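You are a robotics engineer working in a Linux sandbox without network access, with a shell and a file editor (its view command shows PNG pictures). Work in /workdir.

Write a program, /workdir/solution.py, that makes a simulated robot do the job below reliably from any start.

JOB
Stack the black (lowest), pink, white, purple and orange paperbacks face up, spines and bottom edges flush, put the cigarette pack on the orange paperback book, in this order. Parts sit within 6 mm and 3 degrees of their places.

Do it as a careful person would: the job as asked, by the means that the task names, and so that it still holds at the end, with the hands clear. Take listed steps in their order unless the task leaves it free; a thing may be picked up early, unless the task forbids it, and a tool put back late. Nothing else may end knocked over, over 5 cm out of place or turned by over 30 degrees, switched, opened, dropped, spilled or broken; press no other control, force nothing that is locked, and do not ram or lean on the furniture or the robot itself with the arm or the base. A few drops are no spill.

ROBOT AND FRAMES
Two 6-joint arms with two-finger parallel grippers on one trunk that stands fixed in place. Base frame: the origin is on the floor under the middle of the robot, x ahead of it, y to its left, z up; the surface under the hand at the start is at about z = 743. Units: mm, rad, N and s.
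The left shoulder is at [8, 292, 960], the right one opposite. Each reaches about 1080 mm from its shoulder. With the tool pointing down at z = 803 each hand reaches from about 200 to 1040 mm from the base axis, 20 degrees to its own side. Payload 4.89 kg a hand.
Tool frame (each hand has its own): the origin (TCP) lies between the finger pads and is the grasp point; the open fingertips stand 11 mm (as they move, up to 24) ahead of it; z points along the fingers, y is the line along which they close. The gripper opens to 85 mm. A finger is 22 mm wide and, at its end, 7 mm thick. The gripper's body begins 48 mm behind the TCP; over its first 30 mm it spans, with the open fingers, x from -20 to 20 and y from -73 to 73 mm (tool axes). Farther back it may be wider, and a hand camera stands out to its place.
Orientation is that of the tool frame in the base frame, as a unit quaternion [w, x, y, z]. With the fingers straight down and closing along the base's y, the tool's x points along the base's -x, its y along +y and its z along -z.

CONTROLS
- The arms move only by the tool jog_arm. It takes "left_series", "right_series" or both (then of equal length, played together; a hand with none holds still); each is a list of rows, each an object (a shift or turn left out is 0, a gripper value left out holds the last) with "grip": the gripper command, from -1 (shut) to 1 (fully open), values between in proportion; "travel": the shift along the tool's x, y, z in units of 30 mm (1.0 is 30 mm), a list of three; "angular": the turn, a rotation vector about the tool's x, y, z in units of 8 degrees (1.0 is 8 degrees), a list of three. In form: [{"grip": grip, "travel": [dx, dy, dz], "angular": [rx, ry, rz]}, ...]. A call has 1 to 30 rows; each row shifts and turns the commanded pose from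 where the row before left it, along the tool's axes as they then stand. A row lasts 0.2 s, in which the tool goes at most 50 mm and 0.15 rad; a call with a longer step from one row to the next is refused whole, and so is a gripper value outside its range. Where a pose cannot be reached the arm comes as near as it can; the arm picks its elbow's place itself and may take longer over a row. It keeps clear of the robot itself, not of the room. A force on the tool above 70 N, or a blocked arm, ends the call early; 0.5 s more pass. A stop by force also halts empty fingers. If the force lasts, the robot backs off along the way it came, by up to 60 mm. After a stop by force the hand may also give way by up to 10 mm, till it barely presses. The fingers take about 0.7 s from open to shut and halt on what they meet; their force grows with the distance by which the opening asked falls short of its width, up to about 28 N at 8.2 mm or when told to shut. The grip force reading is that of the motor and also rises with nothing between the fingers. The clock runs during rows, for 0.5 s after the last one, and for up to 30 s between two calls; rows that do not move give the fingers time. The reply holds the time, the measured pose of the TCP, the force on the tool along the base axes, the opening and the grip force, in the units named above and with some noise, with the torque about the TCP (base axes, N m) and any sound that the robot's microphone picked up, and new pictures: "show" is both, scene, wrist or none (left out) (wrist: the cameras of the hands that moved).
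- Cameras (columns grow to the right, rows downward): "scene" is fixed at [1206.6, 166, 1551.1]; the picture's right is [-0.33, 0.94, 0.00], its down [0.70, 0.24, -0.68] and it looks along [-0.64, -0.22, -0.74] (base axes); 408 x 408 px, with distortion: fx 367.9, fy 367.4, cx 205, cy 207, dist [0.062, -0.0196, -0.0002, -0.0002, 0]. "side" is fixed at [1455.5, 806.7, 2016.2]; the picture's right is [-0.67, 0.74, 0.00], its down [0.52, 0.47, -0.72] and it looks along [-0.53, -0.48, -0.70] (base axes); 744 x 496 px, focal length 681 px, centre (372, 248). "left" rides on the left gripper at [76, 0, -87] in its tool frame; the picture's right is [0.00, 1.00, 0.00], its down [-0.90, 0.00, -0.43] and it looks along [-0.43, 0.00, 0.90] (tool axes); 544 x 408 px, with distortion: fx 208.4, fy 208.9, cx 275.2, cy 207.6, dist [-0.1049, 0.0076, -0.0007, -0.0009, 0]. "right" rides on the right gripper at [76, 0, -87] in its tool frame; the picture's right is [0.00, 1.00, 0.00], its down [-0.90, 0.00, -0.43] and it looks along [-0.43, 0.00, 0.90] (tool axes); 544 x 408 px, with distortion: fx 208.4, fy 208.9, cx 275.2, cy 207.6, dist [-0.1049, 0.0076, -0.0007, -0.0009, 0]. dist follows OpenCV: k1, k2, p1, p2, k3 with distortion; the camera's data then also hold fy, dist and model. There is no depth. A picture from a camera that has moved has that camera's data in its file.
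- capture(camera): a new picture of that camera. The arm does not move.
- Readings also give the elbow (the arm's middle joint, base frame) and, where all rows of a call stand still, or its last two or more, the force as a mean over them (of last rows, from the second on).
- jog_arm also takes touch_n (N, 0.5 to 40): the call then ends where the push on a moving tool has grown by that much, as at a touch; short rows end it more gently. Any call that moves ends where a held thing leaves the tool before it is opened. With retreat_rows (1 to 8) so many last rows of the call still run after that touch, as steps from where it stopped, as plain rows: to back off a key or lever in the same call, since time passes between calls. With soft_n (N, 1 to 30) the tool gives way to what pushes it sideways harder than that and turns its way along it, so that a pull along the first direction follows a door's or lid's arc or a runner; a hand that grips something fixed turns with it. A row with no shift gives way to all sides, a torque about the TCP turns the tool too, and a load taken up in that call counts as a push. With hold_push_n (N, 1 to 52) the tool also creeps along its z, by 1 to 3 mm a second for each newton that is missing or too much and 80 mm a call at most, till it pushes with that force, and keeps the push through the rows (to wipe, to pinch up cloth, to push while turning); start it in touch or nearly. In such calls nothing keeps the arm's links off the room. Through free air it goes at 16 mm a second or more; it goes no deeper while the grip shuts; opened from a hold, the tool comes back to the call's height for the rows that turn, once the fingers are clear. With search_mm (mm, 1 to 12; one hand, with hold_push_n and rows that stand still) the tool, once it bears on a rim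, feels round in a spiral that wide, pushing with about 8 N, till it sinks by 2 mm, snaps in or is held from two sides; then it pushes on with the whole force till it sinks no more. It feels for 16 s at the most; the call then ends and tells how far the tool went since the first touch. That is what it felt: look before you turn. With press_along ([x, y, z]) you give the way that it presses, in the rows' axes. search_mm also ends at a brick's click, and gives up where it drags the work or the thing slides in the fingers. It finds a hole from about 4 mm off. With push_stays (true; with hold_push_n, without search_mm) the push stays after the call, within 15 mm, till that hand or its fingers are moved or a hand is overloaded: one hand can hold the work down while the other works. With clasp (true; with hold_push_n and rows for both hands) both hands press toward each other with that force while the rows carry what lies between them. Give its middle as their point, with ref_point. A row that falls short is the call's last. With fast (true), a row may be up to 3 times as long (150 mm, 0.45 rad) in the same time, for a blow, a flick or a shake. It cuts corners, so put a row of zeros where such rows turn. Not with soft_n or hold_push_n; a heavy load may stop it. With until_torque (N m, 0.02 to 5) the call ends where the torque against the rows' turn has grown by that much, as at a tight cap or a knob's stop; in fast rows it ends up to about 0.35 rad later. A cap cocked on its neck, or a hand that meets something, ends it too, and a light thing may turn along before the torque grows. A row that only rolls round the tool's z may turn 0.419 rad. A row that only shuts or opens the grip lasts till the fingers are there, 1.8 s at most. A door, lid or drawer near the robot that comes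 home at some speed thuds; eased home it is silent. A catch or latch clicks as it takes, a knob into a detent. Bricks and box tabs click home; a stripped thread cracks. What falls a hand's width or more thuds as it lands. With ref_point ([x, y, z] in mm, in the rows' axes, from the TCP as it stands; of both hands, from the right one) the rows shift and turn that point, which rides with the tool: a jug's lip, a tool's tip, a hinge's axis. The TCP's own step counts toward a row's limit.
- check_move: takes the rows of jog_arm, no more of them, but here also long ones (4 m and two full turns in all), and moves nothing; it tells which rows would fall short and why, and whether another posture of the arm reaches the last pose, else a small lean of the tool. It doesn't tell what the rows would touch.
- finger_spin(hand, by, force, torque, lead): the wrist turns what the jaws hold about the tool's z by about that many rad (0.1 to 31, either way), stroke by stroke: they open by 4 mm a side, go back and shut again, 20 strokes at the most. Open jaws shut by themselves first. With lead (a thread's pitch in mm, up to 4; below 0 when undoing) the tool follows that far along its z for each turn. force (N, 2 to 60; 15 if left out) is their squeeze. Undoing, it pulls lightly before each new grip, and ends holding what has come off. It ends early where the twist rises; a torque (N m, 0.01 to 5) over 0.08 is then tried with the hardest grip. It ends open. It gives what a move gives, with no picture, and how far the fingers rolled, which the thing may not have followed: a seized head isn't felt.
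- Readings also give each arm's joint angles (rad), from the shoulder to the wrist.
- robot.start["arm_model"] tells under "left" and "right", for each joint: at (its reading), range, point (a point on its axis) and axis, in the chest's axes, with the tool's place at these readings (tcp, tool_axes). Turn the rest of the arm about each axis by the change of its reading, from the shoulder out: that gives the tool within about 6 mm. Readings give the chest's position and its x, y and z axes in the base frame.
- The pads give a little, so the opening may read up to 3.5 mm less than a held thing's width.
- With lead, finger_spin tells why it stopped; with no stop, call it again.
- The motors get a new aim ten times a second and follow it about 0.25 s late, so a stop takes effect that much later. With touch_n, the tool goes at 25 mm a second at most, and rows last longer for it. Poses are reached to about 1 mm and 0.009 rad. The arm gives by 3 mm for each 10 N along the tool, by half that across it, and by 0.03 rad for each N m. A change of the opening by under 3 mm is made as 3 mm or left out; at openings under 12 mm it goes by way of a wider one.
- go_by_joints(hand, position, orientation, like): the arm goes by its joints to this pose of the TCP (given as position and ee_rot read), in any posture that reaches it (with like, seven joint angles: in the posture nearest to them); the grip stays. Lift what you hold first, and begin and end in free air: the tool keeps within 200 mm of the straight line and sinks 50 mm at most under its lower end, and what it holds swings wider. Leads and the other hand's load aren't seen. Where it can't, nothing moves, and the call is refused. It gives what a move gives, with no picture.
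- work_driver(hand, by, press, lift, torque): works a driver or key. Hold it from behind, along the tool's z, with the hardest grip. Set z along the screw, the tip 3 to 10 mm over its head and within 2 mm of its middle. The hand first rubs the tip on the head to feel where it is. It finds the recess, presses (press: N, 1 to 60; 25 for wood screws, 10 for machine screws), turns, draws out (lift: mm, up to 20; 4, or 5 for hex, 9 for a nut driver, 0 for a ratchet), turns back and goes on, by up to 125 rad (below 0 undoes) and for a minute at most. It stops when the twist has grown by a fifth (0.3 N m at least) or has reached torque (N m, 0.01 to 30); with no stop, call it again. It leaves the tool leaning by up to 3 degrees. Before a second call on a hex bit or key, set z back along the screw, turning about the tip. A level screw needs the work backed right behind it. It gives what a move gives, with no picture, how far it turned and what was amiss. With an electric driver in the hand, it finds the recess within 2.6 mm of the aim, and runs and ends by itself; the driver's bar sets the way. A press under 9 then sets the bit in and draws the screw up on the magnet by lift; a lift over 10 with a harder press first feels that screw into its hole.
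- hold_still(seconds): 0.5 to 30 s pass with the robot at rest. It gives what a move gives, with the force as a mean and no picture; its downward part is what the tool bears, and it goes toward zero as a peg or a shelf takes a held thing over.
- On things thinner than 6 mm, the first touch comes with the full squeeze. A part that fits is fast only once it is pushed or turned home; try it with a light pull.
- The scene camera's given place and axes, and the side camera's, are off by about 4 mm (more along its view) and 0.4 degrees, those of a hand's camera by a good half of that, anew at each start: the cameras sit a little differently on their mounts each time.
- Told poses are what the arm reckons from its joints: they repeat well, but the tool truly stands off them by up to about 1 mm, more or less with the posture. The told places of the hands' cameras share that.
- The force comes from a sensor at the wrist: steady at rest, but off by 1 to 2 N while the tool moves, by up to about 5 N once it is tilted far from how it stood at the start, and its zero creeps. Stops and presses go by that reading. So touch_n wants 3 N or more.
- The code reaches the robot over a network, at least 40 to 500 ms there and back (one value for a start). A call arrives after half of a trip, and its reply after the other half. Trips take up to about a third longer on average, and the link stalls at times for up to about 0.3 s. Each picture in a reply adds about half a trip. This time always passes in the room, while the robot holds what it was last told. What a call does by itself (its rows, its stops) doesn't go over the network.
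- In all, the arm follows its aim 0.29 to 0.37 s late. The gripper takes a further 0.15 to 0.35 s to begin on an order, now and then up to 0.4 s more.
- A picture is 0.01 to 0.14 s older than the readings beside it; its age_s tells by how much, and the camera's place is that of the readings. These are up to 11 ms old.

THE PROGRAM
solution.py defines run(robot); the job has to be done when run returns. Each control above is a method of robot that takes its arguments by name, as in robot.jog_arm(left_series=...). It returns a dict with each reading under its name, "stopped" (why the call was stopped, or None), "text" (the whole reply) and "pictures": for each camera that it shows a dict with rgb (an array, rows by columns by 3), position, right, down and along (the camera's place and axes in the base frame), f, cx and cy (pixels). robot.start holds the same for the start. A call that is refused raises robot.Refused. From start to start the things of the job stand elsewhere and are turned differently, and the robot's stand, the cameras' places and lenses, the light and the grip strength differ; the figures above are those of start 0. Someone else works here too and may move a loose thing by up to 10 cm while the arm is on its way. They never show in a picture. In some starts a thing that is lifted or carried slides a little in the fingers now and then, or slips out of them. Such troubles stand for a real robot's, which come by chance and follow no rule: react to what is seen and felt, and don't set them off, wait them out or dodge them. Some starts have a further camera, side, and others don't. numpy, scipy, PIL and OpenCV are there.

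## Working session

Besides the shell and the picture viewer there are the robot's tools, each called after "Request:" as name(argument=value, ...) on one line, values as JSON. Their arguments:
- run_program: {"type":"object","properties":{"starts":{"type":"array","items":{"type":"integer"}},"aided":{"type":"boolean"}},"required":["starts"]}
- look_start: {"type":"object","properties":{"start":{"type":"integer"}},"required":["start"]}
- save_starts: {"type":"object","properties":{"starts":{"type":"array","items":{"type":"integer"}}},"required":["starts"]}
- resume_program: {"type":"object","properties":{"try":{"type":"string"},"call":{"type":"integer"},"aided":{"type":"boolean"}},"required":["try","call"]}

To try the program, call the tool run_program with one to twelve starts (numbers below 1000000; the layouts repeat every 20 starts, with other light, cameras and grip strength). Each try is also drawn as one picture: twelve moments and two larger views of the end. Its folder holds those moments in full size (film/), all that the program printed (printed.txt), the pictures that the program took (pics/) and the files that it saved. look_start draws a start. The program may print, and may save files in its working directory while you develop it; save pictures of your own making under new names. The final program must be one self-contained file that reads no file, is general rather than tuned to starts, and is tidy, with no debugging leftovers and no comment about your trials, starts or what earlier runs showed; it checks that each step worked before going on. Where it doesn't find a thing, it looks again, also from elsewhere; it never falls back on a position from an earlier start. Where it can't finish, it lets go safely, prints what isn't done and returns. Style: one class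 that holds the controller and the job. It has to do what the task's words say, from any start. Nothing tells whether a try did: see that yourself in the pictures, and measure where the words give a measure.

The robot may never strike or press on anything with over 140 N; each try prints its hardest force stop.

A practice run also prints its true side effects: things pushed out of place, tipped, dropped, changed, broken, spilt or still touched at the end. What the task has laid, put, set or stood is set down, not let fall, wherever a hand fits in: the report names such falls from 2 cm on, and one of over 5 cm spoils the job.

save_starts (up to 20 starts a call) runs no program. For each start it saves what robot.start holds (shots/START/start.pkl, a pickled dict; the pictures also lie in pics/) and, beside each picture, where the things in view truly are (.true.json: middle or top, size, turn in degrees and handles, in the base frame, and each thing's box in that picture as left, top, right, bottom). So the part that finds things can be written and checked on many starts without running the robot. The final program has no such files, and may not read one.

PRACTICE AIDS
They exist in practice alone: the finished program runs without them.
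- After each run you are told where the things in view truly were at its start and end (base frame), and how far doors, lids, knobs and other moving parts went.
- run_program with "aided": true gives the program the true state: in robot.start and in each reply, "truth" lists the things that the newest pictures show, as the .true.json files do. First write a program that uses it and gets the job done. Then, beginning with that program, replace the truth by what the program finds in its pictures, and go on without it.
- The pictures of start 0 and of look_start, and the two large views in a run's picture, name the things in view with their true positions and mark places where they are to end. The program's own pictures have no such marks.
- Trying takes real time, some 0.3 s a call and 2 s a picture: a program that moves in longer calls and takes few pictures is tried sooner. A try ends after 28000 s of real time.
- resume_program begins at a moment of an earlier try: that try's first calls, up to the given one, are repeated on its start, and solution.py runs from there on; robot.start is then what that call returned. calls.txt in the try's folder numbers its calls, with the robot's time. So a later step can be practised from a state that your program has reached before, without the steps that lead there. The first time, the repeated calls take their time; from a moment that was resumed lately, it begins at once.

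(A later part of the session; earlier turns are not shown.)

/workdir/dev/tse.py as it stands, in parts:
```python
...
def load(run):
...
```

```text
truly, at the start (base frame, mm): black paperback book middle [776.0, -267.0, 755.0], turned 102.0 degrees; pale pink paperback book middle [707.0, -180.0, 745.0], turned 152.0 degrees; white paperback book middle [521.0, -47.0, 746.0], turned 155.0 degrees; purple paperback book middle [749.0, 174.0, 748.0], turned -88.0 degrees; orange paperback book middle [675.0, 365.0, 747.0], turned 172.0 degrees; cigarette pack middle [917.0, 32.0, 753.0], turned 40.0 degrees; cover of the black paperback book middle [777.0, -268.0, 771.0], turned to -0.0 degrees (shut 0.0, open 180.0); front half of the black paperback book middle [776.0, -268.0, 765.0], turned to -0.0 degrees (shut 0.0, open 180.0); cover of the purple paperback book middle [749.0, 174.0, 762.0], turned to -0.0 degrees (shut 0.0, open 180.0); cover of the pale pink paperback book middle [707.0, -180.0, 751.0], turned to -0.0 degrees (shut 0.0, open 180.0); front half of the purple paperback book middle [749.0, 174.0, 757.0], turned to -0.0 degrees (shut 0.0, open 180.0); front half of the pale pink paperback book middle [707.0, -180.0, 749.0], turned to -0.0 degrees (shut 0.0, open 180.0); cover of the orange paperback book middle [675.0, 365.0, 758.0], turned to -0.0 degrees (shut 0.0, open 180.0); front half of the orange paperback book middle [675.0, 365.0, 754.0], turned to -0.0 degrees (shut 0.0, open 180.0); cover of the white paperback book middle [521.0, -47.0, 754.0], turned to -0.0 degrees (shut 0.0, open 180.0); front half of the white paperback book middle [521.0, -47.0, 751.0], turned to -0.0 degrees (shut 0.0, open 180.0)
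truly, at the end (base frame, mm): black paperback book middle [768.0, -136.0, 748.0], turned 170.0 degrees; pale pink paperback book middle [769.0, -130.0, 766.0], turned 170.0 degrees; white paperback book middle [768.0, -129.0, 776.0], turned 170.0 degrees; purple paperback book middle [781.0, -115.0, 790.0], turned 171.0 degrees; orange paperback book middle [786.0, -112.0, 809.0], turned 170.0 degrees; cigarette pack middle [787.0, -112.0, 831.0], turned 170.0 degrees; cigarette pack lid middle [780.0, -153.0, 834.0], turned to -0.0 degrees (shut 0.0, open 150.0); cover of the white paperback book middle [768.0, -129.0, 784.0], turned to -0.0 degrees (shut 0.0, open 180.0); front half of the white paperback book middle [768.0, -129.0, 781.0], turned to -0.0 degrees (shut 0.0, open 180.0); wooden book rack middle [605.0, 710.0, 808.0], turned 180.0 degrees; cover of the pale pink paperback book middle [769.0, -130.0, 772.0], turned to -0.0 degrees (shut 0.0, open 180.0); cover of the black paperback book middle [768.0, -136.0, 763.0], turned to -0.0 degrees (shut 0.0, open 180.0); front half of the pale pink paperback book middle [769.0, -130.0, 770.0], turned to -0.0 degrees (shut 0.0, open 180.0); cover of the orange paperback book middle [786.0, -112.0, 820.0], turned to -0.0 degrees (shut 0.0, open 180.0); front half of the black paperback book middle [768.0, -136.0, 758.0], turned to -0.0 degrees (shut 0.0, open 180.0); cover of the purple paperback book middle [781.0, -115.0, 804.0], turned to -0.0 degrees (shut 0.0, open 180.0)
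truly, parts that move: cover of the black paperback book turns from 0 (shut) to 180 (open) degrees: -0 at the start, -0 to -0 on the way, -0 at the end; front half of the black paperback book turns from 0 (shut) to 180 (open) degrees: -0 at the start, -0 to -0 on the way, -0 at the end; cover of the purple paperback book turns from 0 (shut) to 180 (open) degrees: -0 at the start, -0 to -0 on the way, -0 at the end; cover of the pale pink paperback book turns from 0 (shut) to 180 (open) degrees: -0 at the start, -0 to -0 on the way, -0 at the end; front half of the purple paperback book turns from 0 (shut) to 180 (open) degrees: -0 at the start, -0 to -0 on the way, -0 at the end; front half of the pale pink paperback book turns from 0 (shut) to 180 (open) degrees: -0 at the start, -0 to -0 on the way, -0 at the end; cover of the orange paperback book turns from 0 (shut) to 180 (open) degrees: -0 at the start, -0 to -0 on the way, -0 at the end; front half of the orange paperback book turns from 0 (shut) to 180 (open) degrees: -0 at the start, -0 to -0 on the way, -0 at the end
stack 6 plans 17 [] real 1255s

start 316: the program ran to its end; ended at 511 s after 247 calls; force stops 0; side effects: none; picture: runs/022_start316/film.png
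truly, at the start (base frame, mm): black paperback book middle [590.0, -367.0, 755.0], turned 90.0 degrees; pale pink paperback book middle [540.0, -268.0, 745.0], turned 140.0 degrees; white paperback book middle [388.0, -136.0, 746.0], turned 139.0 degrees; purple paperback book middle [491.0, 113.0, 748.0], turned 73.0 degrees; orange paperback book middle [491.0, 308.0, 747.0], turned -85.0 degrees; cigarette pack middle [795.0, -115.0, 753.0], turned 66.0 degrees; cover of the black paperback book middle [590.0, -368.0, 771.0], turned to -0.0 degrees (shut 0.0, open 180.0); front half of the black paperback book middle [590.0, -368.0, 765.0], turned to -0.0 degrees (shut 0.0, open 180.0); cover of the purple paperback book middle [491.0, 113.0, 762.0], turned to -0.0 degrees (shut 0.0, open 180.0); front half of the purple paperback book middle [491.0, 113.0, 757.0], turned to -0.0 degrees (shut 0.0, open 180.0); cover of the orange paperback book middle [491.0, 308.0, 758.0], turned to -0.0 degrees (shut 0.0, open 180.0); front half of the orange paperback book middle [491.0, 308.0, 754.0], turned to -0.0 degrees (shut 0.0, open 180.0); cover of the pale pink paperback book middle [540.0, -268.0, 751.0], turned to -0.0 degrees (shut 0.0, open 180.0); front half of the pale pink paperback book middle [540.0, -268.0, 749.0], turned to -0.0 degrees (shut 0.0, open 180.0); cigarette pack lid middle [756.0, -99.0, 756.0], turned to -0.0 degrees (shut 0.0, open 150.0); cover of the white paperback book middle [388.0, -136.0, 754.0], turned to -0.0 degrees (shut 0.0, open 180.0)
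truly, at the end (base frame, mm): black paperback book middle [680.0, -20.0, 748.0], turned 135.0 degrees; pale pink paperback book middle [684.0, -17.0, 766.0], turned 135.0 degrees; white paperback book middle [684.0, -15.0, 776.0], turned 135.0 degrees; purple paperback book middle [702.0, -11.0, 790.0], turned 135.0 degrees; orange paperback book middle [709.0, -13.0, 809.0], turned 135.0 degrees; cigarette pack middle [709.0, -12.0, 831.0], turned 135.0 degrees; wooden book rack middle [455.0, 610.0, 808.0], turned -180.0 degrees; cover of the yellow paperback book middle [702.0, 462.0, 775.0], turned to -0.0 degrees (shut 0.0, open 180.0); front half of the yellow paperback book middle [702.0, 462.0, 772.0], turned to -0.0 degrees (shut 0.0, open 180.0); yellow paperback book middle [702.0, 462.0, 765.0], turned 86.0 degrees; cover of the blue paperback book middle [700.0, 465.0, 760.0], turned to -0.0 degrees (shut 0.0, open 180.0); front half of the blue paperback book middle [700.0, 465.0, 756.0], turned to -0.0 degrees (shut 0.0, open 180.0); blue paperback book middle [700.0, 465.0, 747.0], turned 94.0 degrees; book middle [465.0, 685.0, 857.0], turned 90.0 degrees; cigarette pack lid middle [680.0, -42.0, 834.0], turned to -0.0 degrees (shut 0.0, open 150.0); cover of the white paperback book middle [684.0, -15.0, 784.0], turned to -0.0 degrees (shut 0.0, open 180.0)
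truly, parts that move: cover of the black paperback book turns from 0 (shut) to 180 (open) degrees: -0 at the start, -0 to -0 on the way, -0 at the end; front half of the black paperback book turns from 0 (shut) to 180 (open) degrees: -0 at the start, -0 to -0 on the way, -0 at the end; cover of the purple paperback book turns from 0 (shut) to 180 (open) degrees: -0 at the start, -0 to -0 on the way, -0 at the end; front half of the purple paperback book turns from 0 (shut) to 180 (open) degrees: -0 at the start, -0 to -0 on the way, -0 at the end; cover of the orange paperback book turns from 0 (shut) to 180 (open) degrees: -0 at the start, -0 to -0 on the way, -0 at the end; front half of the orange paperback book turns from 0 (shut) to 180 (open) degrees: -0 at the start, -0 to -0 on the way, -0 at the end; cover of the pale pink paperback book turns from 0 (shut) to 180 (open) degrees: -0 at the start, -0 to -0 on the way, -0 at the end; front half of the pale pink paperback book turns from 0 (shut) to 180 (open) degrees: -0 at the start, -0 to -0 on the way, -0 at the end
stack 6 plans 10 [] real 981s

start 317: the program ran to its end; ended at 526 s after 302 calls; force stops 0; side effects: none; picture: runs/022_start317/film.png
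truly, at the start (base frame, mm): black paperback book middle [593.0, -315.0, 755.0], turned 96.0 degrees; pale pink paperback book middle [534.0, -221.0, 745.0], turned 146.0 degrees; white paperback book middle [414.0, -98.0, 746.0], turned 159.0 degrees; purple paperback book middle [562.0, 129.0, 748.0], turned 95.0 degrees; orange paperback book middle [634.0, 310.0, 747.0], turned -92.0 degrees; cigarette pack middle [786.0, 80.0, 753.0], turned 36.0 degrees; cover of the purple paperback book middle [562.0, 129.0, 762.0], turned to -0.0 degrees (shut 0.0, open 180.0); front half of the purple paperback book middle [562.0, 129.0, 757.0], turned to -0.0 degrees (shut 0.0, open 180.0); cover of the orange paperback book middle [634.0, 310.0, 758.0], turned to -0.0 degrees (shut 0.0, open 180.0); cover of the black paperback book middle [594.0, -315.0, 771.0], turned to -0.0 degrees (shut 0.0, open 180.0); front half of the orange paperback book middle [634.0, 310.0, 754.0], turned to -0.0 degrees (shut 0.0, open 180.0); cigarette pack lid middle [761.0, 114.0, 756.0], turned to -0.0 degrees (shut 0.0, open 150.0); front half of the black paperback book middle [594.0, -315.0, 765.0], turned to -0.0 degrees (shut 0.0, open 180.0); cover of the white paperback book middle [414.0, -98.0, 754.0], turned to -0.0 degrees (shut 0.0, open 180.0); front half of the white paperback book middle [414.0, -98.0, 751.0], turned to -0.0 degrees (shut 0.0, open 180.0); cover of the pale pink paperback book middle [534.0, -221.0, 751.0], turned to -0.0 degrees (shut 0.0, open 180.0)
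truly, at the end (base frame, mm): black paperback book middle [753.0, -165.0, 748.0], turned 172.0 degrees; pale pink paperback book middle [753.0, -159.0, 766.0], turned 172.0 degrees; white paperback book middle [753.0, -158.0, 776.0], turned 172.0 degrees; purple paperback book middle [766.0, -144.0, 790.0], turned 173.0 degrees; orange paperback book middle [771.0, -141.0, 809.0], turned 172.0 degrees; cigarette pack middle [770.0, -141.0, 831.0], turned 172.0 degrees; wooden book rack middle [505.0, 660.0, 808.0], turned 180.0 degrees; cigarette pack lid middle [764.0, -182.0, 834.0], turned to -0.0 degrees (shut 0.0, open 150.0); cover of the yellow paperback book middle [752.0, 512.0, 775.0], turned to -0.0 degrees (shut 0.0, open 180.0); front half of the yellow paperback book middle [752.0, 512.0, 772.0], turned to -0.0 degrees (shut 0.0, open 180.0); yellow paperback book middle [752.0, 512.0, 765.0], turned 86.0 degrees; cover of the blue paperback book middle [750.0, 515.0, 760.0], turned to -0.0 degrees (shut 0.0, open 180.0); front half of the blue paperback book middle [750.0, 515.0, 756.0], turned to -0.0 degrees (shut 0.0, open 180.0); cover of the white paperback book middle [753.0, -158.0, 784.0], turned to -0.0 degrees (shut 0.0, open 180.0); front half of the white paperback book middle [753.0, -158.0, 781.0], turned to -0.0 degrees (shut 0.0, open 180.0); blue paperback book middle [750.0, 515.0, 747.0], turned 94.0 degrees
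truly, parts that move: cover of the purple paperback book turns from 0 (shut) to 180 (open) degrees: -0 at the start, -0 to -0 on the way, -0 at the end; front half of the purple paperback book turns from 0 (shut) to 180 (open) degrees: -0 at the start, -0 to -0 on the way, -0 at the end; cover of the orange paperback book turns from 0 (shut) to 180 (open) degrees: -0 at the start, -0 to -0 on the way, -0 at the end; cover of the black paperback book turns from 0 (shut) to 180 (open) degrees: -0 at the start, -0 to -0 on the way, -0 at the end; front half of the orange paperback book turns from 0 (shut) to 180 (open) degrees: -0 at the start, -0 to -0 on the way, -0 at the end; cigarette pack lid turns from 0 (shut) to 150 (open) degrees: -0 at the start, -0 to -0 on the way, -0 at the end; front half of the black paperback book turns from 0 (shut) to 180 (open) degrees: -0 at the start, -0 to -0 on the way, -0 at the end; cover of the white paperback book turns from 0 (shut) to 180 (open) degrees: -0 at the start, -0 to -0 on the way, -0 at the end
stack 6 plans 11 ['in_place purple False off 4.1 [ 0.8 -0.7  1.6'] real 993s

start 318: the program ran to its end; ended at 506 s after 259 calls; force stops 0; side effects: none; picture: runs/022_start318/film.png
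truly, at the start (base frame, mm): black paperback book middle [668.0, -282.0, 755.0], turned 103.0 degrees; pale pink paperback book middle [598.0, -195.0, 745.0], turned 153.0 degrees; white paperback book middle [410.0, -59.0, 746.0], turned 157.0 degrees; purple paperback book middle [588.0, 160.0, 748.0], turned 81.0 degrees; orange paperback book middle [644.0, 394.0, 747.0], turned -67.0 degrees; cigarette pack middle [766.0, 188.0, 753.0], turned -91.0 degrees; cover of the orange paperback book middle [644.0, 394.0, 758.0], turned to -0.0 degrees (shut 0.0, open 180.0); front half of the orange paperback book middle [644.0, 394.0, 754.0], turned to -0.0 degrees (shut 0.0, open 180.0); cover of the black paperback book middle [668.0, -282.0, 771.0], turned to -0.0 degrees (shut 0.0, open 180.0); front half of the black paperback book middle [668.0, -282.0, 765.0], turned to -0.0 degrees (shut 0.0, open 180.0); cover of the purple paperback book middle [588.0, 160.0, 762.0], turned to -0.0 degrees (shut 0.0, open 180.0); front half of the purple paperback book middle [588.0, 160.0, 757.0], turned to -0.0 degrees (shut 0.0, open 180.0); cover of the pale pink paperback book middle [598.0, -195.0, 751.0], turned to -0.0 degrees (shut 0.0, open 180.0); front half of the pale pink paperback book middle [598.0, -195.0, 749.0], turned to -0.0 degrees (shut 0.0, open 180.0); cigarette pack lid middle [808.0, 187.0, 756.0], turned to -0.0 degrees (shut 0.0, open 150.0); cover of the yellow paperback book middle [752.0, 562.0, 775.0], turned to -0.0 degrees (shut 0.0, open 180.0)
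truly, at the end (base frame, mm): black paperback book middle [779.0, -20.0, 748.0], turned 61.0 degrees; pale pink paperback book middle [784.0, -24.0, 766.0], turned 61.0 degrees; white paperback book middle [785.0, -25.0, 776.0], turned 62.0 degrees; purple paperback book middle [793.0, -42.0, 790.0], turned 61.0 degrees; orange paperback book middle [794.0, -48.0, 809.0], turned 61.0 degrees; cigarette pack middle [795.0, -47.0, 831.0], turned -119.0 degrees; cover of the yellow paperback book middle [752.0, 562.0, 775.0], turned to -0.0 degrees (shut 0.0, open 180.0); wooden book rack middle [505.0, 710.0, 808.0], turned 180.0 degrees; front half of the yellow paperback book middle [752.0, 562.0, 772.0], turned to -0.0 degrees (shut 0.0, open 180.0); yellow paperback book middle [752.0, 562.0, 765.0], turned 86.0 degrees; cover of the blue paperback book middle [750.0, 565.0, 760.0], turned to -0.0 degrees (shut 0.0, open 180.0); front half of the blue paperback book middle [750.0, 565.0, 756.0], turned to -0.0 degrees (shut 0.0, open 180.0); blue paperback book middle [750.0, 565.0, 747.0], turned 94.0 degrees
truly, parts that move: cover of the orange paperback book turns from 0 (shut) to 180 (open) degrees: -0 at the start, -0 to -0 on the way, -0 at the end; front half of the orange paperback book turns from 0 (shut) to 180 (open) degrees: -0 at the start, -0 to -0 on the way, -0 at the end; cover of the black paperback book turns from 0 (shut) to 180 (open) degrees: -0 at the start, -0 to -0 on the way, -0 at the end; front half of the black paperback book turns from 0 (shut) to 180 (open) degrees: -0 at the start, -0 to -0 on the way, -0 at the end; cover of the purple paperback book turns from 0 (shut) to 180 (open) degrees: -0 at the start, -0 to -0 on the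 way, -0 at the end; front half of the purple paperback book turns from 0 (shut) to 180 (open) degrees: -0 at the start, -0 to -0 on the way, -0 at the end; cover of the pale pink paperback book turns from 0 (shut) to 180 (open) degrees: -0 at the start, -0 to -0 on the way, -0 at the end; front half of the pale pink paperback book turns from 0 (shut) to 180 (open) degrees: -0 at the start, -0 to -0 on the way, -0 at the end
stack 6 plans 9 [] real 978s

start 319: the program ran to its end; ended at 398 s after 215 calls; force stops 0; side effects: none; picture: runs/022_start319/film.png
truly, at the start (base frame, mm): black paperback book middle [583.0, -240.0, 755.0], turned 97.0 degrees; pale pink paperback book middle [523.0, -147.0, 745.0], turned 147.0 degrees; white paperback book middle [391.0, 2.0, 746.0], turned 163.0 degrees; purple paperback book middle [520.0, 234.0, 748.0], turned 102.0 degrees; orange paperback book middle [594.0, 443.0, 747.0], turned 71.0 degrees; cigarette pack middle [733.0, 100.0, 753.0], turned -39.0 degrees; cover of the orange paperback book middle [594.0, 443.0, 758.0], turned to -0.0 degrees (shut 0.0, open 180.0); front half of the orange paperback book middle [594.0, 443.0, 754.0], turned to -0.0 degrees (shut 0.0, open 180.0); cover of the black paperback book middle [584.0, -241.0, 771.0], turned to -0.0 degrees (shut 0.0, open 180.0); front half of the black paperback book middle [583.0, -241.0, 765.0], turned to -0.0 degrees (shut 0.0, open 180.0); cover of the purple paperback book middle [520.0, 234.0, 762.0], turned to -0.0 degrees (shut 0.0, open 180.0); front half of the purple paperback book middle [520.0, 234.0, 757.0], turned to -0.0 degrees (shut 0.0, open 180.0); cover of the pale pink paperback book middle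 [523.0, -147.0, 751.0], turned to -0.0 degrees (shut 0.0, open 180.0); cigarette pack lid middle [760.0, 132.0, 756.0], turned to -0.0 degrees (shut 0.0, open 150.0); front half of the pale pink paperback book middle [523.0, -147.0, 749.0], turned to -0.0 degrees (shut 0.0, open 180.0); cover of the yellow paperback book middle [702.0, 612.0, 775.0], turned to -0.0 degrees (shut 0.0, open 180.0)
truly, at the end (base frame, mm): black paperback book middle [747.0, -113.0, 748.0], turned 142.0 degrees; pale pink paperback book middle [751.0, -109.0, 766.0], turned 142.0 degrees; white paperback book middle [750.0, -109.0, 776.0], turned 142.0 degrees; purple paperback book middle [769.0, -101.0, 790.0], turned 143.0 degrees; orange paperback book middle [775.0, -100.0, 809.0], turned 143.0 degrees; cigarette pack middle [775.0, -99.0, 831.0], turned 143.0 degrees; cigarette pack lid middle [750.0, -132.0, 834.0], turned to -0.0 degrees (shut 0.0, open 150.0); cover of the yellow paperback book middle [702.0, 612.0, 775.0], turned to -0.0 degrees (shut 0.0, open 180.0); front half of the yellow paperback book middle [702.0, 612.0, 772.0], turned to -0.0 degrees (shut 0.0, open 180.0); yellow paperback book middle [702.0, 612.0, 765.0], turned 86.0 degrees; cover of the blue paperback book middle [700.0, 615.0, 760.0], turned to -0.0 degrees (shut 0.0, open 180.0); front half of the blue paperback book middle [700.0, 615.0, 756.0], turned to -0.0 degrees (shut 0.0, open 180.0); cover of the white paperback book middle [750.0, -109.0, 784.0], turned to -0.0 degrees (shut 0.0, open 180.0); front half of the white paperback book middle [750.0, -109.0, 781.0], turned to -0.0 degrees (shut 0.0, open 180.0); blue paperback book middle [700.0, 615.0, 747.0], turned 94.0 degrees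; cover of the black paperback book middle [747.0, -113.0, 763.0], turned to -0.0 degrees (shut 0.0, open 180.0)
truly, parts that move: cover of the orange paperback book turns from 0 (shut) to 180 (open) degrees: -0 at the start, -0 to -0 on the way, -0 at the end; front half of the orange paperback book turns from 0 (shut) to 180 (open) degrees: -0 at the start, -0 to -0 on the way, -0 at the end; cover of the black paperback book turns from 0 (shut) to 180 (open) degrees: -0 at the start, -0 to -0 on the way, -0 at the end; front half of the black paperback book turns from 0 (shut) to 180 (open) degrees: -0 at the start, -0 to -0 on the way, -0 at the end; cover of the purple paperback book turns from 0 (shut) to 180 (open) degrees: -0 at the start, -0 to -0 on the way, -0 at the end; front half of the purple paperback book turns from 0 (shut) to 180 (open) degrees: -0 at the start, -0 to -0 on the way, -0 at the end; cover of the pale pink paperback book turns from 0 (shut) to 180 (open) degrees: -0 at the start, -0 to -0 on the way, -0 at the end; cigarette pack lid turns from 0 (shut) to 150 (open) degrees: -0 at the start, -0 to -0 on the way, -0 at the end
stack 6 plans 9 [] real 806s
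```

View /workdir/runs/022_start313/film.png

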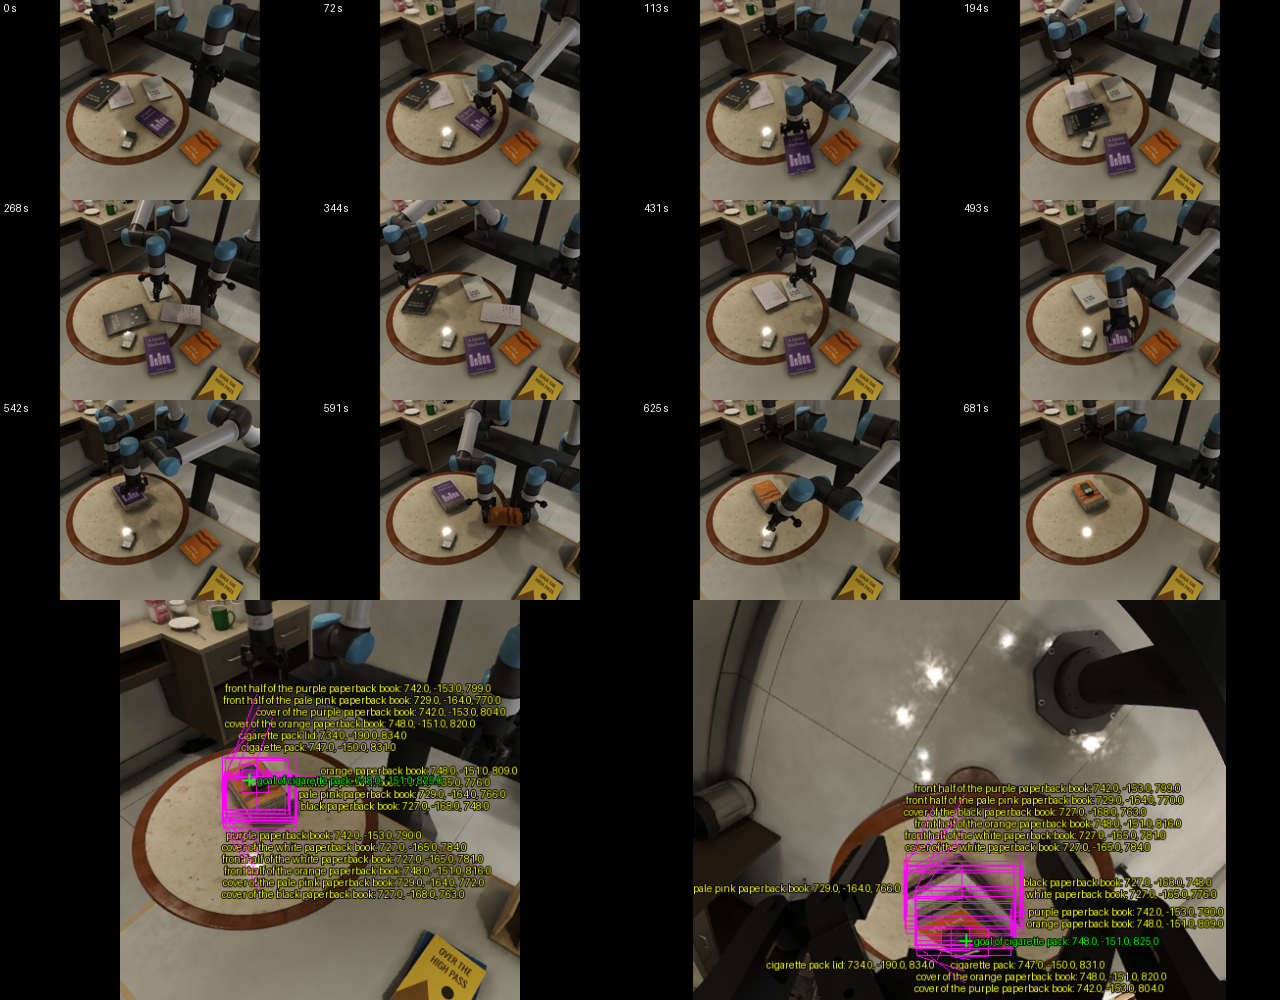

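```bash
cd /workdir; grep -nE "PLAN|!!|False|STOP|SOUND|LOST" runs/022_start313/log.txt | cut -c1-170; ls shots | head -30 | tr '\n' ' '; python3 - <<'P'
import json,glob,collections
names=collections.Counter()
for f in glob.glob('/workdir/shots/*/**/*.true.json',recursive=True):
    d=json.load(open(f)); d=d if isinstance(d,list) else d.get('things',d)
    for x in d: names[x['name']]+=1
print(names)
P
```

```text
8:  12    27 PLAN black -> purple ('push', "('left', 0, np.int64(0))", '(832.2 76.0 163.3)') 38.3s
13:  26    80 PLAN black -> purple ('push', "('left', 0, np.int64(1))", '(907.9 215.8 139.8)') 42.3s
18:  39   117 PLAN black -> black ('push', "('right', 0, np.int64(2))", '(866.5 -48.6 61.0)') 51.1s
23:  54   169 PLAN black -> pink ('push', "('right', 2, np.int64(2))", '(685.6 -209.7 152.0)') 40.0s
28:  67   210 PLAN black -> pink ('carry', '3', '(640.0 160.0 -150.0)') 16.9s
43:  94   268 PLAN black -> black ('push', "('right', 2, np.int64(0))", '(836.4 -293.1 119.7)') 18.9s
49: 108   313 PLAN black -> black ('push', "('right', 2, np.int64(2))", '(731.5 -157.3 161.0)') 16.0s
55: 122   364 PLAN black -> black None 2.8s
57: 126   377 PLAN pink -> pink ('stack', '3', '(728.4 -163.5 161.1)') 0.4s
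77: 159   426 PLAN white -> white ('stack', '3', '(727.4 -163.5 161.2)') 0.8s
95: 190   468 PLAN purple -> purple ('push', "('left', 2, np.int64(3))", '(831.2 144.5 140.0)') 0.7s
100: 203   493 PLAN purple -> purple ('stack', '3', '(742.3 -152.3 161.1)') 0.8s
120: 236   542 PLAN orange -> orange ('push', "('left', 2, np.int64(2))", '(676.0 189.4 -143.8)') 1.0s
126: 249   570 PLAN orange -> orange ('stack', '3', '(747.5 -150.0 161.0)') 1.1s
147: 282   617 PLAN pack -> pack ('push', "('left', 2, np.int64(2))", '(886.3 194.1 115.3)') 1.2s
152: 296   642 PLAN pack -> pack ('stack', '0', '(745.8 -155.4 161.0)') 1.4s
0 1 10 11 12 13 14 15 16 17 18 19 2 3 4 5 6 7 8 9 Counter({'black paperback book': 80, 'pale pink paperback book': 80, 'white paperback book': 80, 'purple paperback book': 80, 'orange paperback book': 80, 'cigarette pack': 80, 'cover of the black paperback book': 80, 'front half of the black paperback book': 80, 'cover of the purple paperback book': 80, 'front half of the purple paperback book': 80, 'cover of the pale pink paperback book': 80, 'front half of the pale pink paperback book': 80, 'cover of the orange paperback book': 76, 'front half of the orange paperback book': 76, 'cover of the white paperback book': 68, 'front half of the white paperback book': 60, 'cigarette pack lid': 16, 'cover of the yellow paperback book': 8, 'front half of the yellow paperback book': 4})
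```

```bash
cd /workdir/runs/022_start313; ls film | tr '\n' ' '; ls pics | tail -32 | grep png | tr '\n' ' '; sed -n '145,170p' log.txt | cut -c1-230; tail -42 calls.txt | cut -c1-130
```

```text
00_0s.png 01_72s.png 02_113s.png 03_194s.png 04_268s.png 05_344s.png 06_431s.png 07_493s.png 08_542s.png 09_591s.png 10_625s.png 11_681s.png 301_right.png 302_scene.png 305_left.png 306_right.png 307_scene.png 314_left.png 315_right.png 316_scene.png 319_left.png 320_right.png 321_scene.png 323_left.png 324_right.png 337_left.png 338_right.png 339_scene.png  282   617      see True orange (747.2 -151.1 161.0) lv61.9  cov 1.00 [20, 27, 5] d[-0.3 -1.2  1.2  0.1] z79.0 tilt 0.5 moved 1.3
 282   617   in_place orange True off 1.3 [-0.1  1.2  0. ]
 282   617 PLAN pack -> pack ('push', "('left', 2, np.int64(2))", '(886.3 194.1 115.3)') 1.2s
 287   625      see True pack (950.6 58.9 115.0) lv0.0  cov 0.92 [12, 7] d[ 0.2  0.6  0.5 -0.5] z21.1 tilt 1.7 moved 0.7
 289   630       follow True {'touch_n': 5} {'left': (array([-0. ,  0.2, -0.2]), array([-0.5,  0.2, -0.9]), array([115.,  30.]))}
 291   638       follow True {'touch_n': 12} {'left': (array([-0.9, -0. , -0.6]), array([ 0.3,  0.8, -0.4]), array([115.3,  30. ]))}
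 296   642      see True pack (886.6 195.8 115.3) lv0.0  cov 1.00 [10, 13] d[ 0.2  1.9  0.7 -0.3] z21.7 tilt 3.4 moved 1.7
 296   642 PLAN pack -> pack ('stack', '0', '(745.8 -155.4 161.0)') 1.4s
 301   651      see True pack (886.0 196.4 114.9) lv0.0  cov 1.00 [13, 13] d[-0.6  0.6  0.1 -0.3] z21.1 tilt 0.7 moved 1.1
 304   653    close_in True pack cov 0.77 [10] d[-1.2 -0.3  3.9 -0.2] z24.9 tilt 1.6
 305   656       follow True {'touch_n': 5} {'left': (array([0.3, 0.1, 0.7]), array([ 1.1,  0.4, -1.4]), array([204.9,   0. ]))}
 307   659       pinch True 45.6 8.1
 308   660       pinch True 45.6 9.0
 309   663       pinch True 45.6 8.5
 310   665       pinch True 45.6 8.0
 311   667       pinch True 45.6 8.6
 313   671       follow True {'touch_n': 3} {'left': (array([-0.2, -0.4,  0.7]), array([1. , 0. , 1.2]), array([251.,   0.]))}
 319   675      see True pack (744.0 -154.2 160.8) lv77.8  cov 1.00 [13, 2, 9] d[-1.9  0.7  1.  -0.2] z99.8 tilt 0.2 moved 2.3
 319   675   in_place pack True off 2.3 [ 2.1 -0.5 -0.2]
279 616.9 s jog_arm
280 617.0 s capture
281 617.1 s capture
282 617.3 s capture
283 621.5 s jog_arm
284 624.7 s jog_arm
285 624.7 s capture
286 624.8 s capture
287 624.9 s capture
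288 627.5 s jog_arm
289 630.0 s jog_arm
290 631.2 s jog_arm
291 638.2 s jog_arm
292 639.5 s jog_arm
293 641.7 s jog_arm
294 641.7 s capture
295 641.8 s capture
296 641.9 s capture
297 646.0 s jog_arm
298 650.6 s jog_arm
299 650.6 s capture
300 650.8 s capture
301 650.9 s capture
302 653.1 s jog_arm
303 653.2 s capture
304 653.3 s capture
305 656.0 s jog_arm
306 657.2 s jog_arm
307 659.4 s jog_arm
308 660.5 s jog_arm
309 662.8 s jog_arm
310 664.9 s jog_arm
311 667.1 s jog_arm
312 668.2 s jog_arm
313 670.6 s jog_arm
314 672.5 s jog_arm
315 674.1 s jog_arm
316 675.3 s jog_arm
317 675.3 s capture
318 675.4 s capture
319 675.5 s capture
320 681.0 s jog_arm
```

```bash
cd /workdir/runs/022_start313; python3 - <<'P'
import cv2,numpy as np
f=['pics/323_left.png','pics/337_left.png','pics/339_scene.png','film/11_681s.png']
I=[cv2.imread(x) for x in f]; print([i.shape for i in I])
a=np.hstack(I[:2]); b=np.hstack([cv2.resize(i[140:400,:300],(544,471),interpolation=cv2.INTER_CUBIC) for i in I[2:]])
cv2.imwrite('/workdir/dev/m.png',np.vstack([a,b]))
P
```

```text
[(408, 544, 3), (408, 544, 3), (408, 408, 3), (400, 640, 3)]
```

View /workdir/dev/m.png

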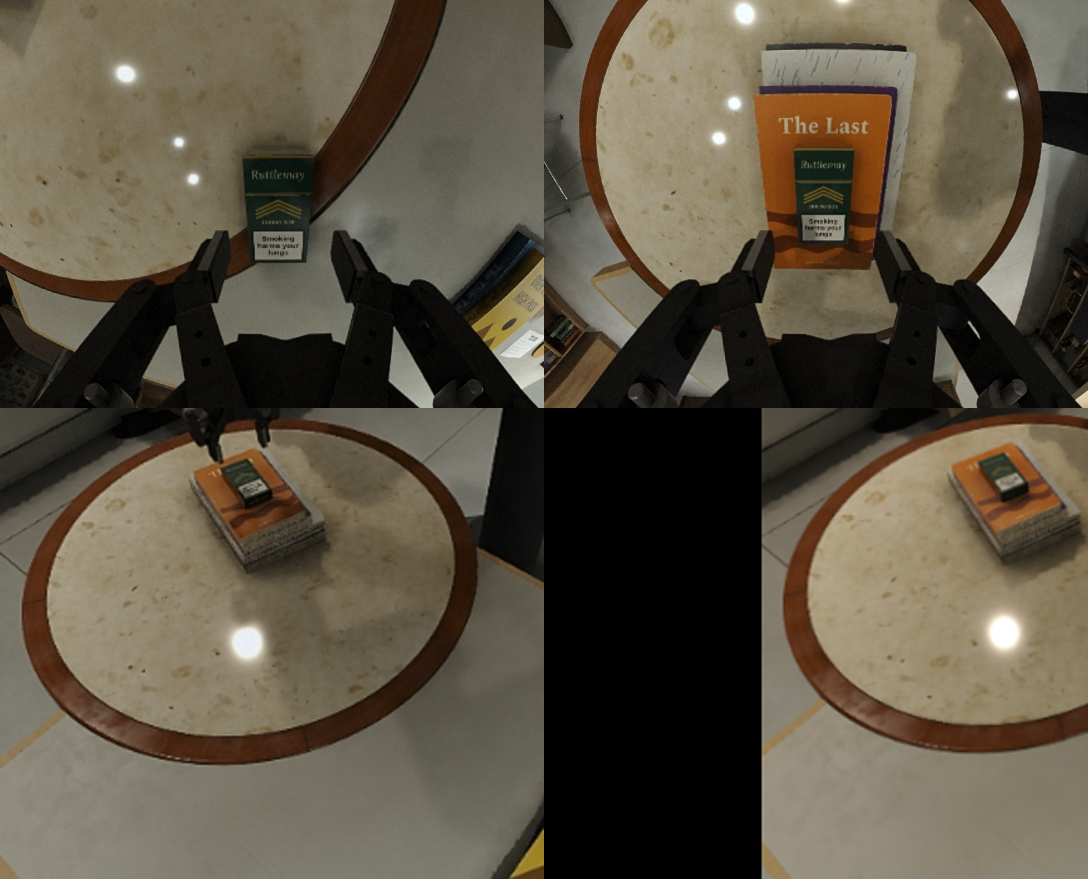

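```bash
cd /workdir; cp solution.py dev/sol_022.py; printf 'def run(robot):\n    pass\n' > solution.py; grep -H "PLAN.*-> pack" runs/0{17,21,22}*/log.txt | sed -E 's/runs.//; s/.log.txt//; s/np.int64//; s/PLAN //' | cut -c1-110
```

```text
017_start226: 293   664 pack -> pack ('push', "('left', True, (0))", '(792.5 20.7 32.9)') 0.5s
017_start226: 307   697 pack -> pack ('stack', '1', '(748.5 -156.5 -120.5)') 0.5s
017_start226: 335   743 pack -> pack ('stack', '1', '(748.5 -156.5 -120.5)') 0.0s
017_start228: 215   428 pack -> pack ('stack', '0', '(774.9 -137.3 168.1)') 0.4s
017_start230: 268   499 pack -> pack ('stack', '0', '(573.2 86.1 -135.1)') 0.5s
017_start231:  12    24 black -> pack ('carry', '1', '(440.0 80.0 -15.0)') 27.9s
017_start231: 287   500 pack -> pack ('stack', '1', '(815.6 -166.5 179.0)') 0.6s
017_start232:  12    26 black -> pack ('carry', '1', '(440.0 0.0 75.0)') 54.0s
017_start232: 296   643 pack -> pack ('stack', '1', '(784.1 -51.5 144.2)') 0.4s
017_start233: 294   590 pack -> pack ('push', "('left', True, (2))", '(909.8 121.2 115.5)') 0.4s
017_start233: 308   609 pack -> pack ('push', "('left', True, (3))", '(778.8 35.0 115.4)') 0.6s
017_start233: 324   635 pack -> pack ('stack', '1', '(747.2 -169.2 163.5)') 0.5s
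017_start235: 246   446 pack -> pack ('push', "('left', True, (3))", '(846.6 96.0 40.8)') 0.6s
017_start235: 260   468 pack -> pack ('stack', '0', '(754.8 -93.6 -135.1)') 0.6s
017_start236: 233   429 pack -> pack ('stack', '1', '(626.4 -182.8 130.9)') 1.0s
017_start237: 235   384 pack -> pack ('stack', '1', '(773.4 -147.1 171.0)') 0.9s
017_start238: 224   456 pack -> pack ('stack', '0', '(792.4 -45.4 59.7)') 0.9s
021_start300:  12    27 black -> pack ('carry', '1', '(800.0 80.0 -120.0)') 41.2s
021_start300: 205   393 pack -> pack ('stack', '1', '(760.9 -119.8 144.6)') 2.3s
021_start301:  12    19 black -> pack ('carry', '0', '(820.0 200.0 60.0)') 29.2s
021_start301: 214   390 pack -> pack ('stack', '0', '(754.4 -12.7 -134.8)') 1.9s
021_start302: 240   463 pack -> pack ('carry', '0', '(760.0 60.0 165.0)') 0.7s
021_start302: 261   507 pack -> pack ('stack', '1', '(852.7 -104.1 -178.2)') 0.9s
021_start303: 237   385 pack -> pack ('carry', '0', '(780.0 60.0 165.0)') 0.5s
021_start303: 259   419 pack -> pack ('stack', '1', '(808.7 -104.7 163.2)') 1.9s
021_start304: 242   431 pack -> pack ('stack', '1', '(663.3 -202.5 118.3)') 1.3s
021_start305:  12    24 black -> pack ('carry', '0', '(840.0 200.0 60.0)') 54.4s
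021_start305: 207   380 pack -> pack ('stack', '0', '(775.6 -64.9 54.2)') 1.8s
021_start306: 285   530 pack -> pack ('push', "('left', 2, (0))", '(870.7 98.6 7.5)') 1.1s
021_start306: 299   556 pack -> pack ('stack', '0', '(798.2 -73.8 148.5)') 0.5s
021_start306: 307   567 pack -> pack ('stack', '0', '(798.2 -73.8 148.5)') 0.7s
021_start307:  12    19 black -> pack ('carry', '0', '(840.0 280.0 -30.0)') 41.1s
021_start307: 204   370 pack -> pack ('stack', '0', '(782.2 -28.3 43.5)') 2.0s
021_start308: 219   366 pack -> pack ('stack', '0', '(774.6 -136.7 168.6)') 2.0s
021_start309:  54   168 black -> pack ('carry', '0', '(840.0 200.0 -180.0)') 29.6s
021_start309: 289   567 pack -> pack ('carry', '0', '(760.0 60.0 -180.0)') 1.3s
021_start309: 313   604 pack -> pack ('stack', '1', '(886.8 -106.0 -160.9)') 1.3s
022_start310: 282   602 pack -> pack ('stack', '0', '(574.5 85.5 -135.2)') 2.0s
022_start311:  12    28 black -> pack ('carry', '1', '(440.0 60.0 -15.0)') 28.2s
022_start311: 262   584 pack -> pack ('stack', '1', '(813.6 -175.1 -177.9)') 1.5s
022_start312:  12    25 black -> pack ('push', "('left', 2, (3))", '(763.1 208.2 -21.6)') 67.9s
022_start312: 209   406 pack -> pack ('stack', '0', '(784.7 -48.2 142.8)') 1.6s
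022_start313: 282   617 pack -> pack ('push', "('left', 2, (2))", '(886.3 194.1 115.3)') 1.2s
022_start313: 296   642 pack -> pack ('stack', '0', '(745.8 -155.4 161.0)') 1.4s
022_start314: 240   481 pack -> pack ('push', "('left', 2, (3))", '(798.3 16.1 82.7)') 1.2s
022_start314: 254   507 pack -> pack ('stack', '1', '(535.6 -119.5 145.1)') 1.5s
022_start315:  26    84 black -> pack ('push', "('left', 2, (3))", '(885.1 70.5 40.1)') 59.9s
022_start315:  40   124 black -> pack ('carry', '0', '(560.0 140.0 60.0)') 47.8s
022_start315:  64   177 black -> pack ('carry', '0', '(820.0 300.0 90.0)') 48.8s
022_start315: 340   722 pack -> pack ('stack', '0', '(785.8 -115.5 170.5)') 1.2s
022_start316: 222   468 pack -> pack ('stack', '1', '(706.5 -14.0 135.2)') 1.1s
022_start317: 274   482 pack -> pack ('stack', '1', '(770.2 -144.3 171.8)') 1.4s
022_start318: 236   463 pack -> pack ('stack', '0', '(791.7 -44.2 61.0)') 1.3s
022_start319: 185   351 pack -> pack ('stack', '1', '(772.2 -102.7 143.2)') 2.1s
```

Request:
resume_program(try="022_start313", call=296)

```text
start 313: the program ran to its end; ended at 642 s after 0 calls; force stops 0; side effects: none; picture: runs/023_start313/film.png
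truly, at the start (base frame, mm): black paperback book middle [824.0, -322.0, 755.0], turned 102.0 degrees; pale pink paperback book middle [756.0, -234.0, 745.0], turned 152.0 degrees; white paperback book middle [563.0, -90.0, 746.0], turned 149.0 degrees; purple paperback book middle [774.0, 79.0, 748.0], turned 177.0 degrees; orange paperback book middle [754.0, 348.0, 747.0], turned -102.0 degrees; cigarette pack middle [956.0, 61.0, 753.0], turned 115.0 degrees; cover of the orange paperback book middle [754.0, 348.0, 758.0], turned to -0.0 degrees (shut 0.0, open 180.0); front half of the orange paperback book middle [754.0, 348.0, 754.0], turned to -0.0 degrees (shut 0.0, open 180.0); cover of the purple paperback book middle [774.0, 79.0, 762.0], turned to -0.0 degrees (shut 0.0, open 180.0); front half of the purple paperback book middle [774.0, 79.0, 757.0], turned to -0.0 degrees (shut 0.0, open 180.0); cover of the black paperback book middle [825.0, -322.0, 771.0], turned to -0.0 degrees (shut 0.0, open 180.0); front half of the black paperback book middle [825.0, -322.0, 765.0], turned to -0.0 degrees (shut 0.0, open 180.0); cover of the pale pink paperback book middle [756.0, -234.0, 751.0], turned to -0.0 degrees (shut 0.0, open 180.0); front half of the pale pink paperback book middle [756.0, -234.0, 749.0], turned to -0.0 degrees (shut 0.0, open 180.0); cover of the white paperback book middle [563.0, -90.0, 754.0], turned to -0.0 degrees (shut 0.0, open 180.0); front half of the white paperback book middle [563.0, -90.0, 751.0], turned to -0.0 degrees (shut 0.0, open 180.0)
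truly, at the end (base frame, mm): black paperback book middle [727.0, -168.0, 748.0], turned 161.0 degrees; pale pink paperback book middle [729.0, -164.0, 766.0], turned 161.0 degrees; white paperback book middle [727.0, -164.0, 776.0], turned 161.0 degrees; purple paperback book middle [742.0, -153.0, 790.0], turned 161.0 degrees; orange paperback book middle [748.0, -151.0, 809.0], turned 161.0 degrees; cigarette pack middle [892.0, 198.0, 753.0], turned 115.0 degrees; cigarette pack lid middle [854.0, 180.0, 756.0], turned to -0.0 degrees (shut 0.0, open 150.0); cover of the orange paperback book middle [748.0, -151.0, 820.0], turned to -0.0 degrees (shut 0.0, open 180.0); front half of the orange paperback book middle [748.0, -151.0, 816.0], turned to -0.0 degrees (shut 0.0, open 180.0); cover of the purple paperback book middle [742.0, -153.0, 804.0], turned to -0.0 degrees (shut 0.0, open 180.0); front half of the purple paperback book middle [742.0, -153.0, 799.0], turned to -0.0 degrees (shut 0.0, open 180.0); cover of the white paperback book middle [727.0, -164.0, 784.0], turned to -0.0 degrees (shut 0.0, open 180.0); cover of the yellow paperback book middle [902.0, 512.0, 775.0], turned to -0.0 degrees (shut 0.0, open 180.0); front half of the white paperback book middle [727.0, -164.0, 781.0], turned to -0.0 degrees (shut 0.0, open 180.0); front half of the yellow paperback book middle [902.0, 512.0, 772.0], turned to -0.0 degrees (shut 0.0, open 180.0); yellow paperback book middle [902.0, 512.0, 765.0], turned 86.0 degrees
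truly, parts that move: cover of the orange paperback book turns from 0 (shut) to 180 (open) degrees: -0 at the start, -0 to -0 on the way, -0 at the end; front half of the orange paperback book turns from 0 (shut) to 180 (open) degrees: -0 at the start, -0 to -0 on the way, -0 at the end; cover of the purple paperback book turns from 0 (shut) to 180 (open) degrees: -0 at the start, -0 to -0 on the way, -0 at the end; front half of the purple paperback book turns from 0 (shut) to 180 (open) degrees: -0 at the start, -0 to -0 on the way, -0 at the end; cover of the black paperback book turns from 0 (shut) to 180 (open) degrees: -0 at the start, -0 to -0 on the way, -0 at the end; front half of the black paperback book turns from 0 (shut) to 180 (open) degrees: -0 at the start, -0 to -0 on the way, -0 at the end; cover of the pale pink paperback book turns from 0 (shut) to 180 (open) degrees: -0 at the start, -0 to -0 on the way, -0 at the end; front half of the pale pink paperback book turns from 0 (shut) to 180 (open) degrees: -0 at the start, -0 to -0 on the way, -0 at the end
```

Request:
resume_program(try="022_start313", call=311)

```text
start 313: the program ran to its end; ended at 667 s after 0 calls; force stops 0; side effects: cigarette was pushed out of place; cigarette pack is still touched; picture: runs/024_start313/film.png
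truly, at the start (base frame, mm): black paperback book middle [824.0, -322.0, 755.0], turned 102.0 degrees; pale pink paperback book middle [756.0, -234.0, 745.0], turned 152.0 degrees; white paperback book middle [563.0, -90.0, 746.0], turned 149.0 degrees; purple paperback book middle [774.0, 79.0, 748.0], turned 177.0 degrees; orange paperback book middle [754.0, 348.0, 747.0], turned -102.0 degrees; cigarette pack middle [956.0, 61.0, 753.0], turned 115.0 degrees; cover of the orange paperback book middle [754.0, 348.0, 758.0], turned to -0.0 degrees (shut 0.0, open 180.0); front half of the orange paperback book middle [754.0, 348.0, 754.0], turned to -0.0 degrees (shut 0.0, open 180.0); cover of the purple paperback book middle [774.0, 79.0, 762.0], turned to -0.0 degrees (shut 0.0, open 180.0); front half of the purple paperback book middle [774.0, 79.0, 757.0], turned to -0.0 degrees (shut 0.0, open 180.0); cover of the black paperback book middle [825.0, -322.0, 771.0], turned to -0.0 degrees (shut 0.0, open 180.0); front half of the black paperback book middle [825.0, -322.0, 765.0], turned to -0.0 degrees (shut 0.0, open 180.0); cover of the pale pink paperback book middle [756.0, -234.0, 751.0], turned to -0.0 degrees (shut 0.0, open 180.0); front half of the pale pink paperback book middle [756.0, -234.0, 749.0], turned to -0.0 degrees (shut 0.0, open 180.0); cover of the white paperback book middle [563.0, -90.0, 754.0], turned to -0.0 degrees (shut 0.0, open 180.0); front half of the white paperback book middle [563.0, -90.0, 751.0], turned to -0.0 degrees (shut 0.0, open 180.0)
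truly, at the end (base frame, mm): black paperback book middle [727.0, -168.0, 748.0], turned 161.0 degrees; pale pink paperback book middle [729.0, -164.0, 766.0], turned 161.0 degrees; white paperback book middle [727.0, -164.0, 776.0], turned 161.0 degrees; purple paperback book middle [742.0, -153.0, 790.0], turned 161.0 degrees; orange paperback book middle [748.0, -151.0, 809.0], turned 161.0 degrees; cigarette pack middle [749.0, -151.0, 842.0], turned 161.0 degrees; cover of the orange paperback book middle [748.0, -151.0, 820.0], turned to -0.0 degrees (shut 0.0, open 180.0); front half of the orange paperback book middle [748.0, -151.0, 816.0], turned to -0.0 degrees (shut 0.0, open 180.0); cigarette pack lid middle [735.0, -190.0, 844.0], turned to 0.0 degrees (shut 0.0, open 150.0); cover of the purple paperback book middle [742.0, -153.0, 804.0], turned to -0.0 degrees (shut 0.0, open 180.0); front half of the purple paperback book middle [742.0, -153.0, 799.0], turned to -0.0 degrees (shut 0.0, open 180.0); cover of the white paperback book middle [727.0, -164.0, 784.0], turned to -0.0 degrees (shut 0.0, open 180.0); front half of the white paperback book middle [727.0, -164.0, 781.0], turned to -0.0 degrees (shut 0.0, open 180.0); cover of the pale pink paperback book middle [729.0, -164.0, 772.0], turned to -0.0 degrees (shut 0.0, open 180.0); front half of the pale pink paperback book middle [729.0, -164.0, 770.0], turned to -0.0 degrees (shut 0.0, open 180.0); cover of the black paperback book middle [727.0, -168.0, 763.0], turned to -0.0 degrees (shut 0.0, open 180.0)
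truly, parts that move: cover of the orange paperback book turns from 0 (shut) to 180 (open) degrees: -0 at the start, -0 to -0 on the way, -0 at the end; front half of the orange paperback book turns from 0 (shut) to 180 (open) degrees: -0 at the start, -0 to -0 on the way, -0 at the end; cover of the purple paperback book turns from 0 (shut) to 180 (open) degrees: -0 at the start, -0 to -0 on the way, -0 at the end; front half of the purple paperback book turns from 0 (shut) to 180 (open) degrees: -0 at the start, -0 to -0 on the way, -0 at the end; cover of the black paperback book turns from 0 (shut) to 180 (open) degrees: -0 at the start, -0 to -0 on the way, -0 at the end; front half of the black paperback book turns from 0 (shut) to 180 (open) degrees: -0 at the start, -0 to -0 on the way, -0 at the end; cover of the pale pink paperback book turns from 0 (shut) to 180 (open) degrees: -0 at the start, -0 to -0 on the way, -0 at the end; front half of the pale pink paperback book turns from 0 (shut) to 180 (open) degrees: -0 at the start, -0 to -0 on the way, -0 at the end
```

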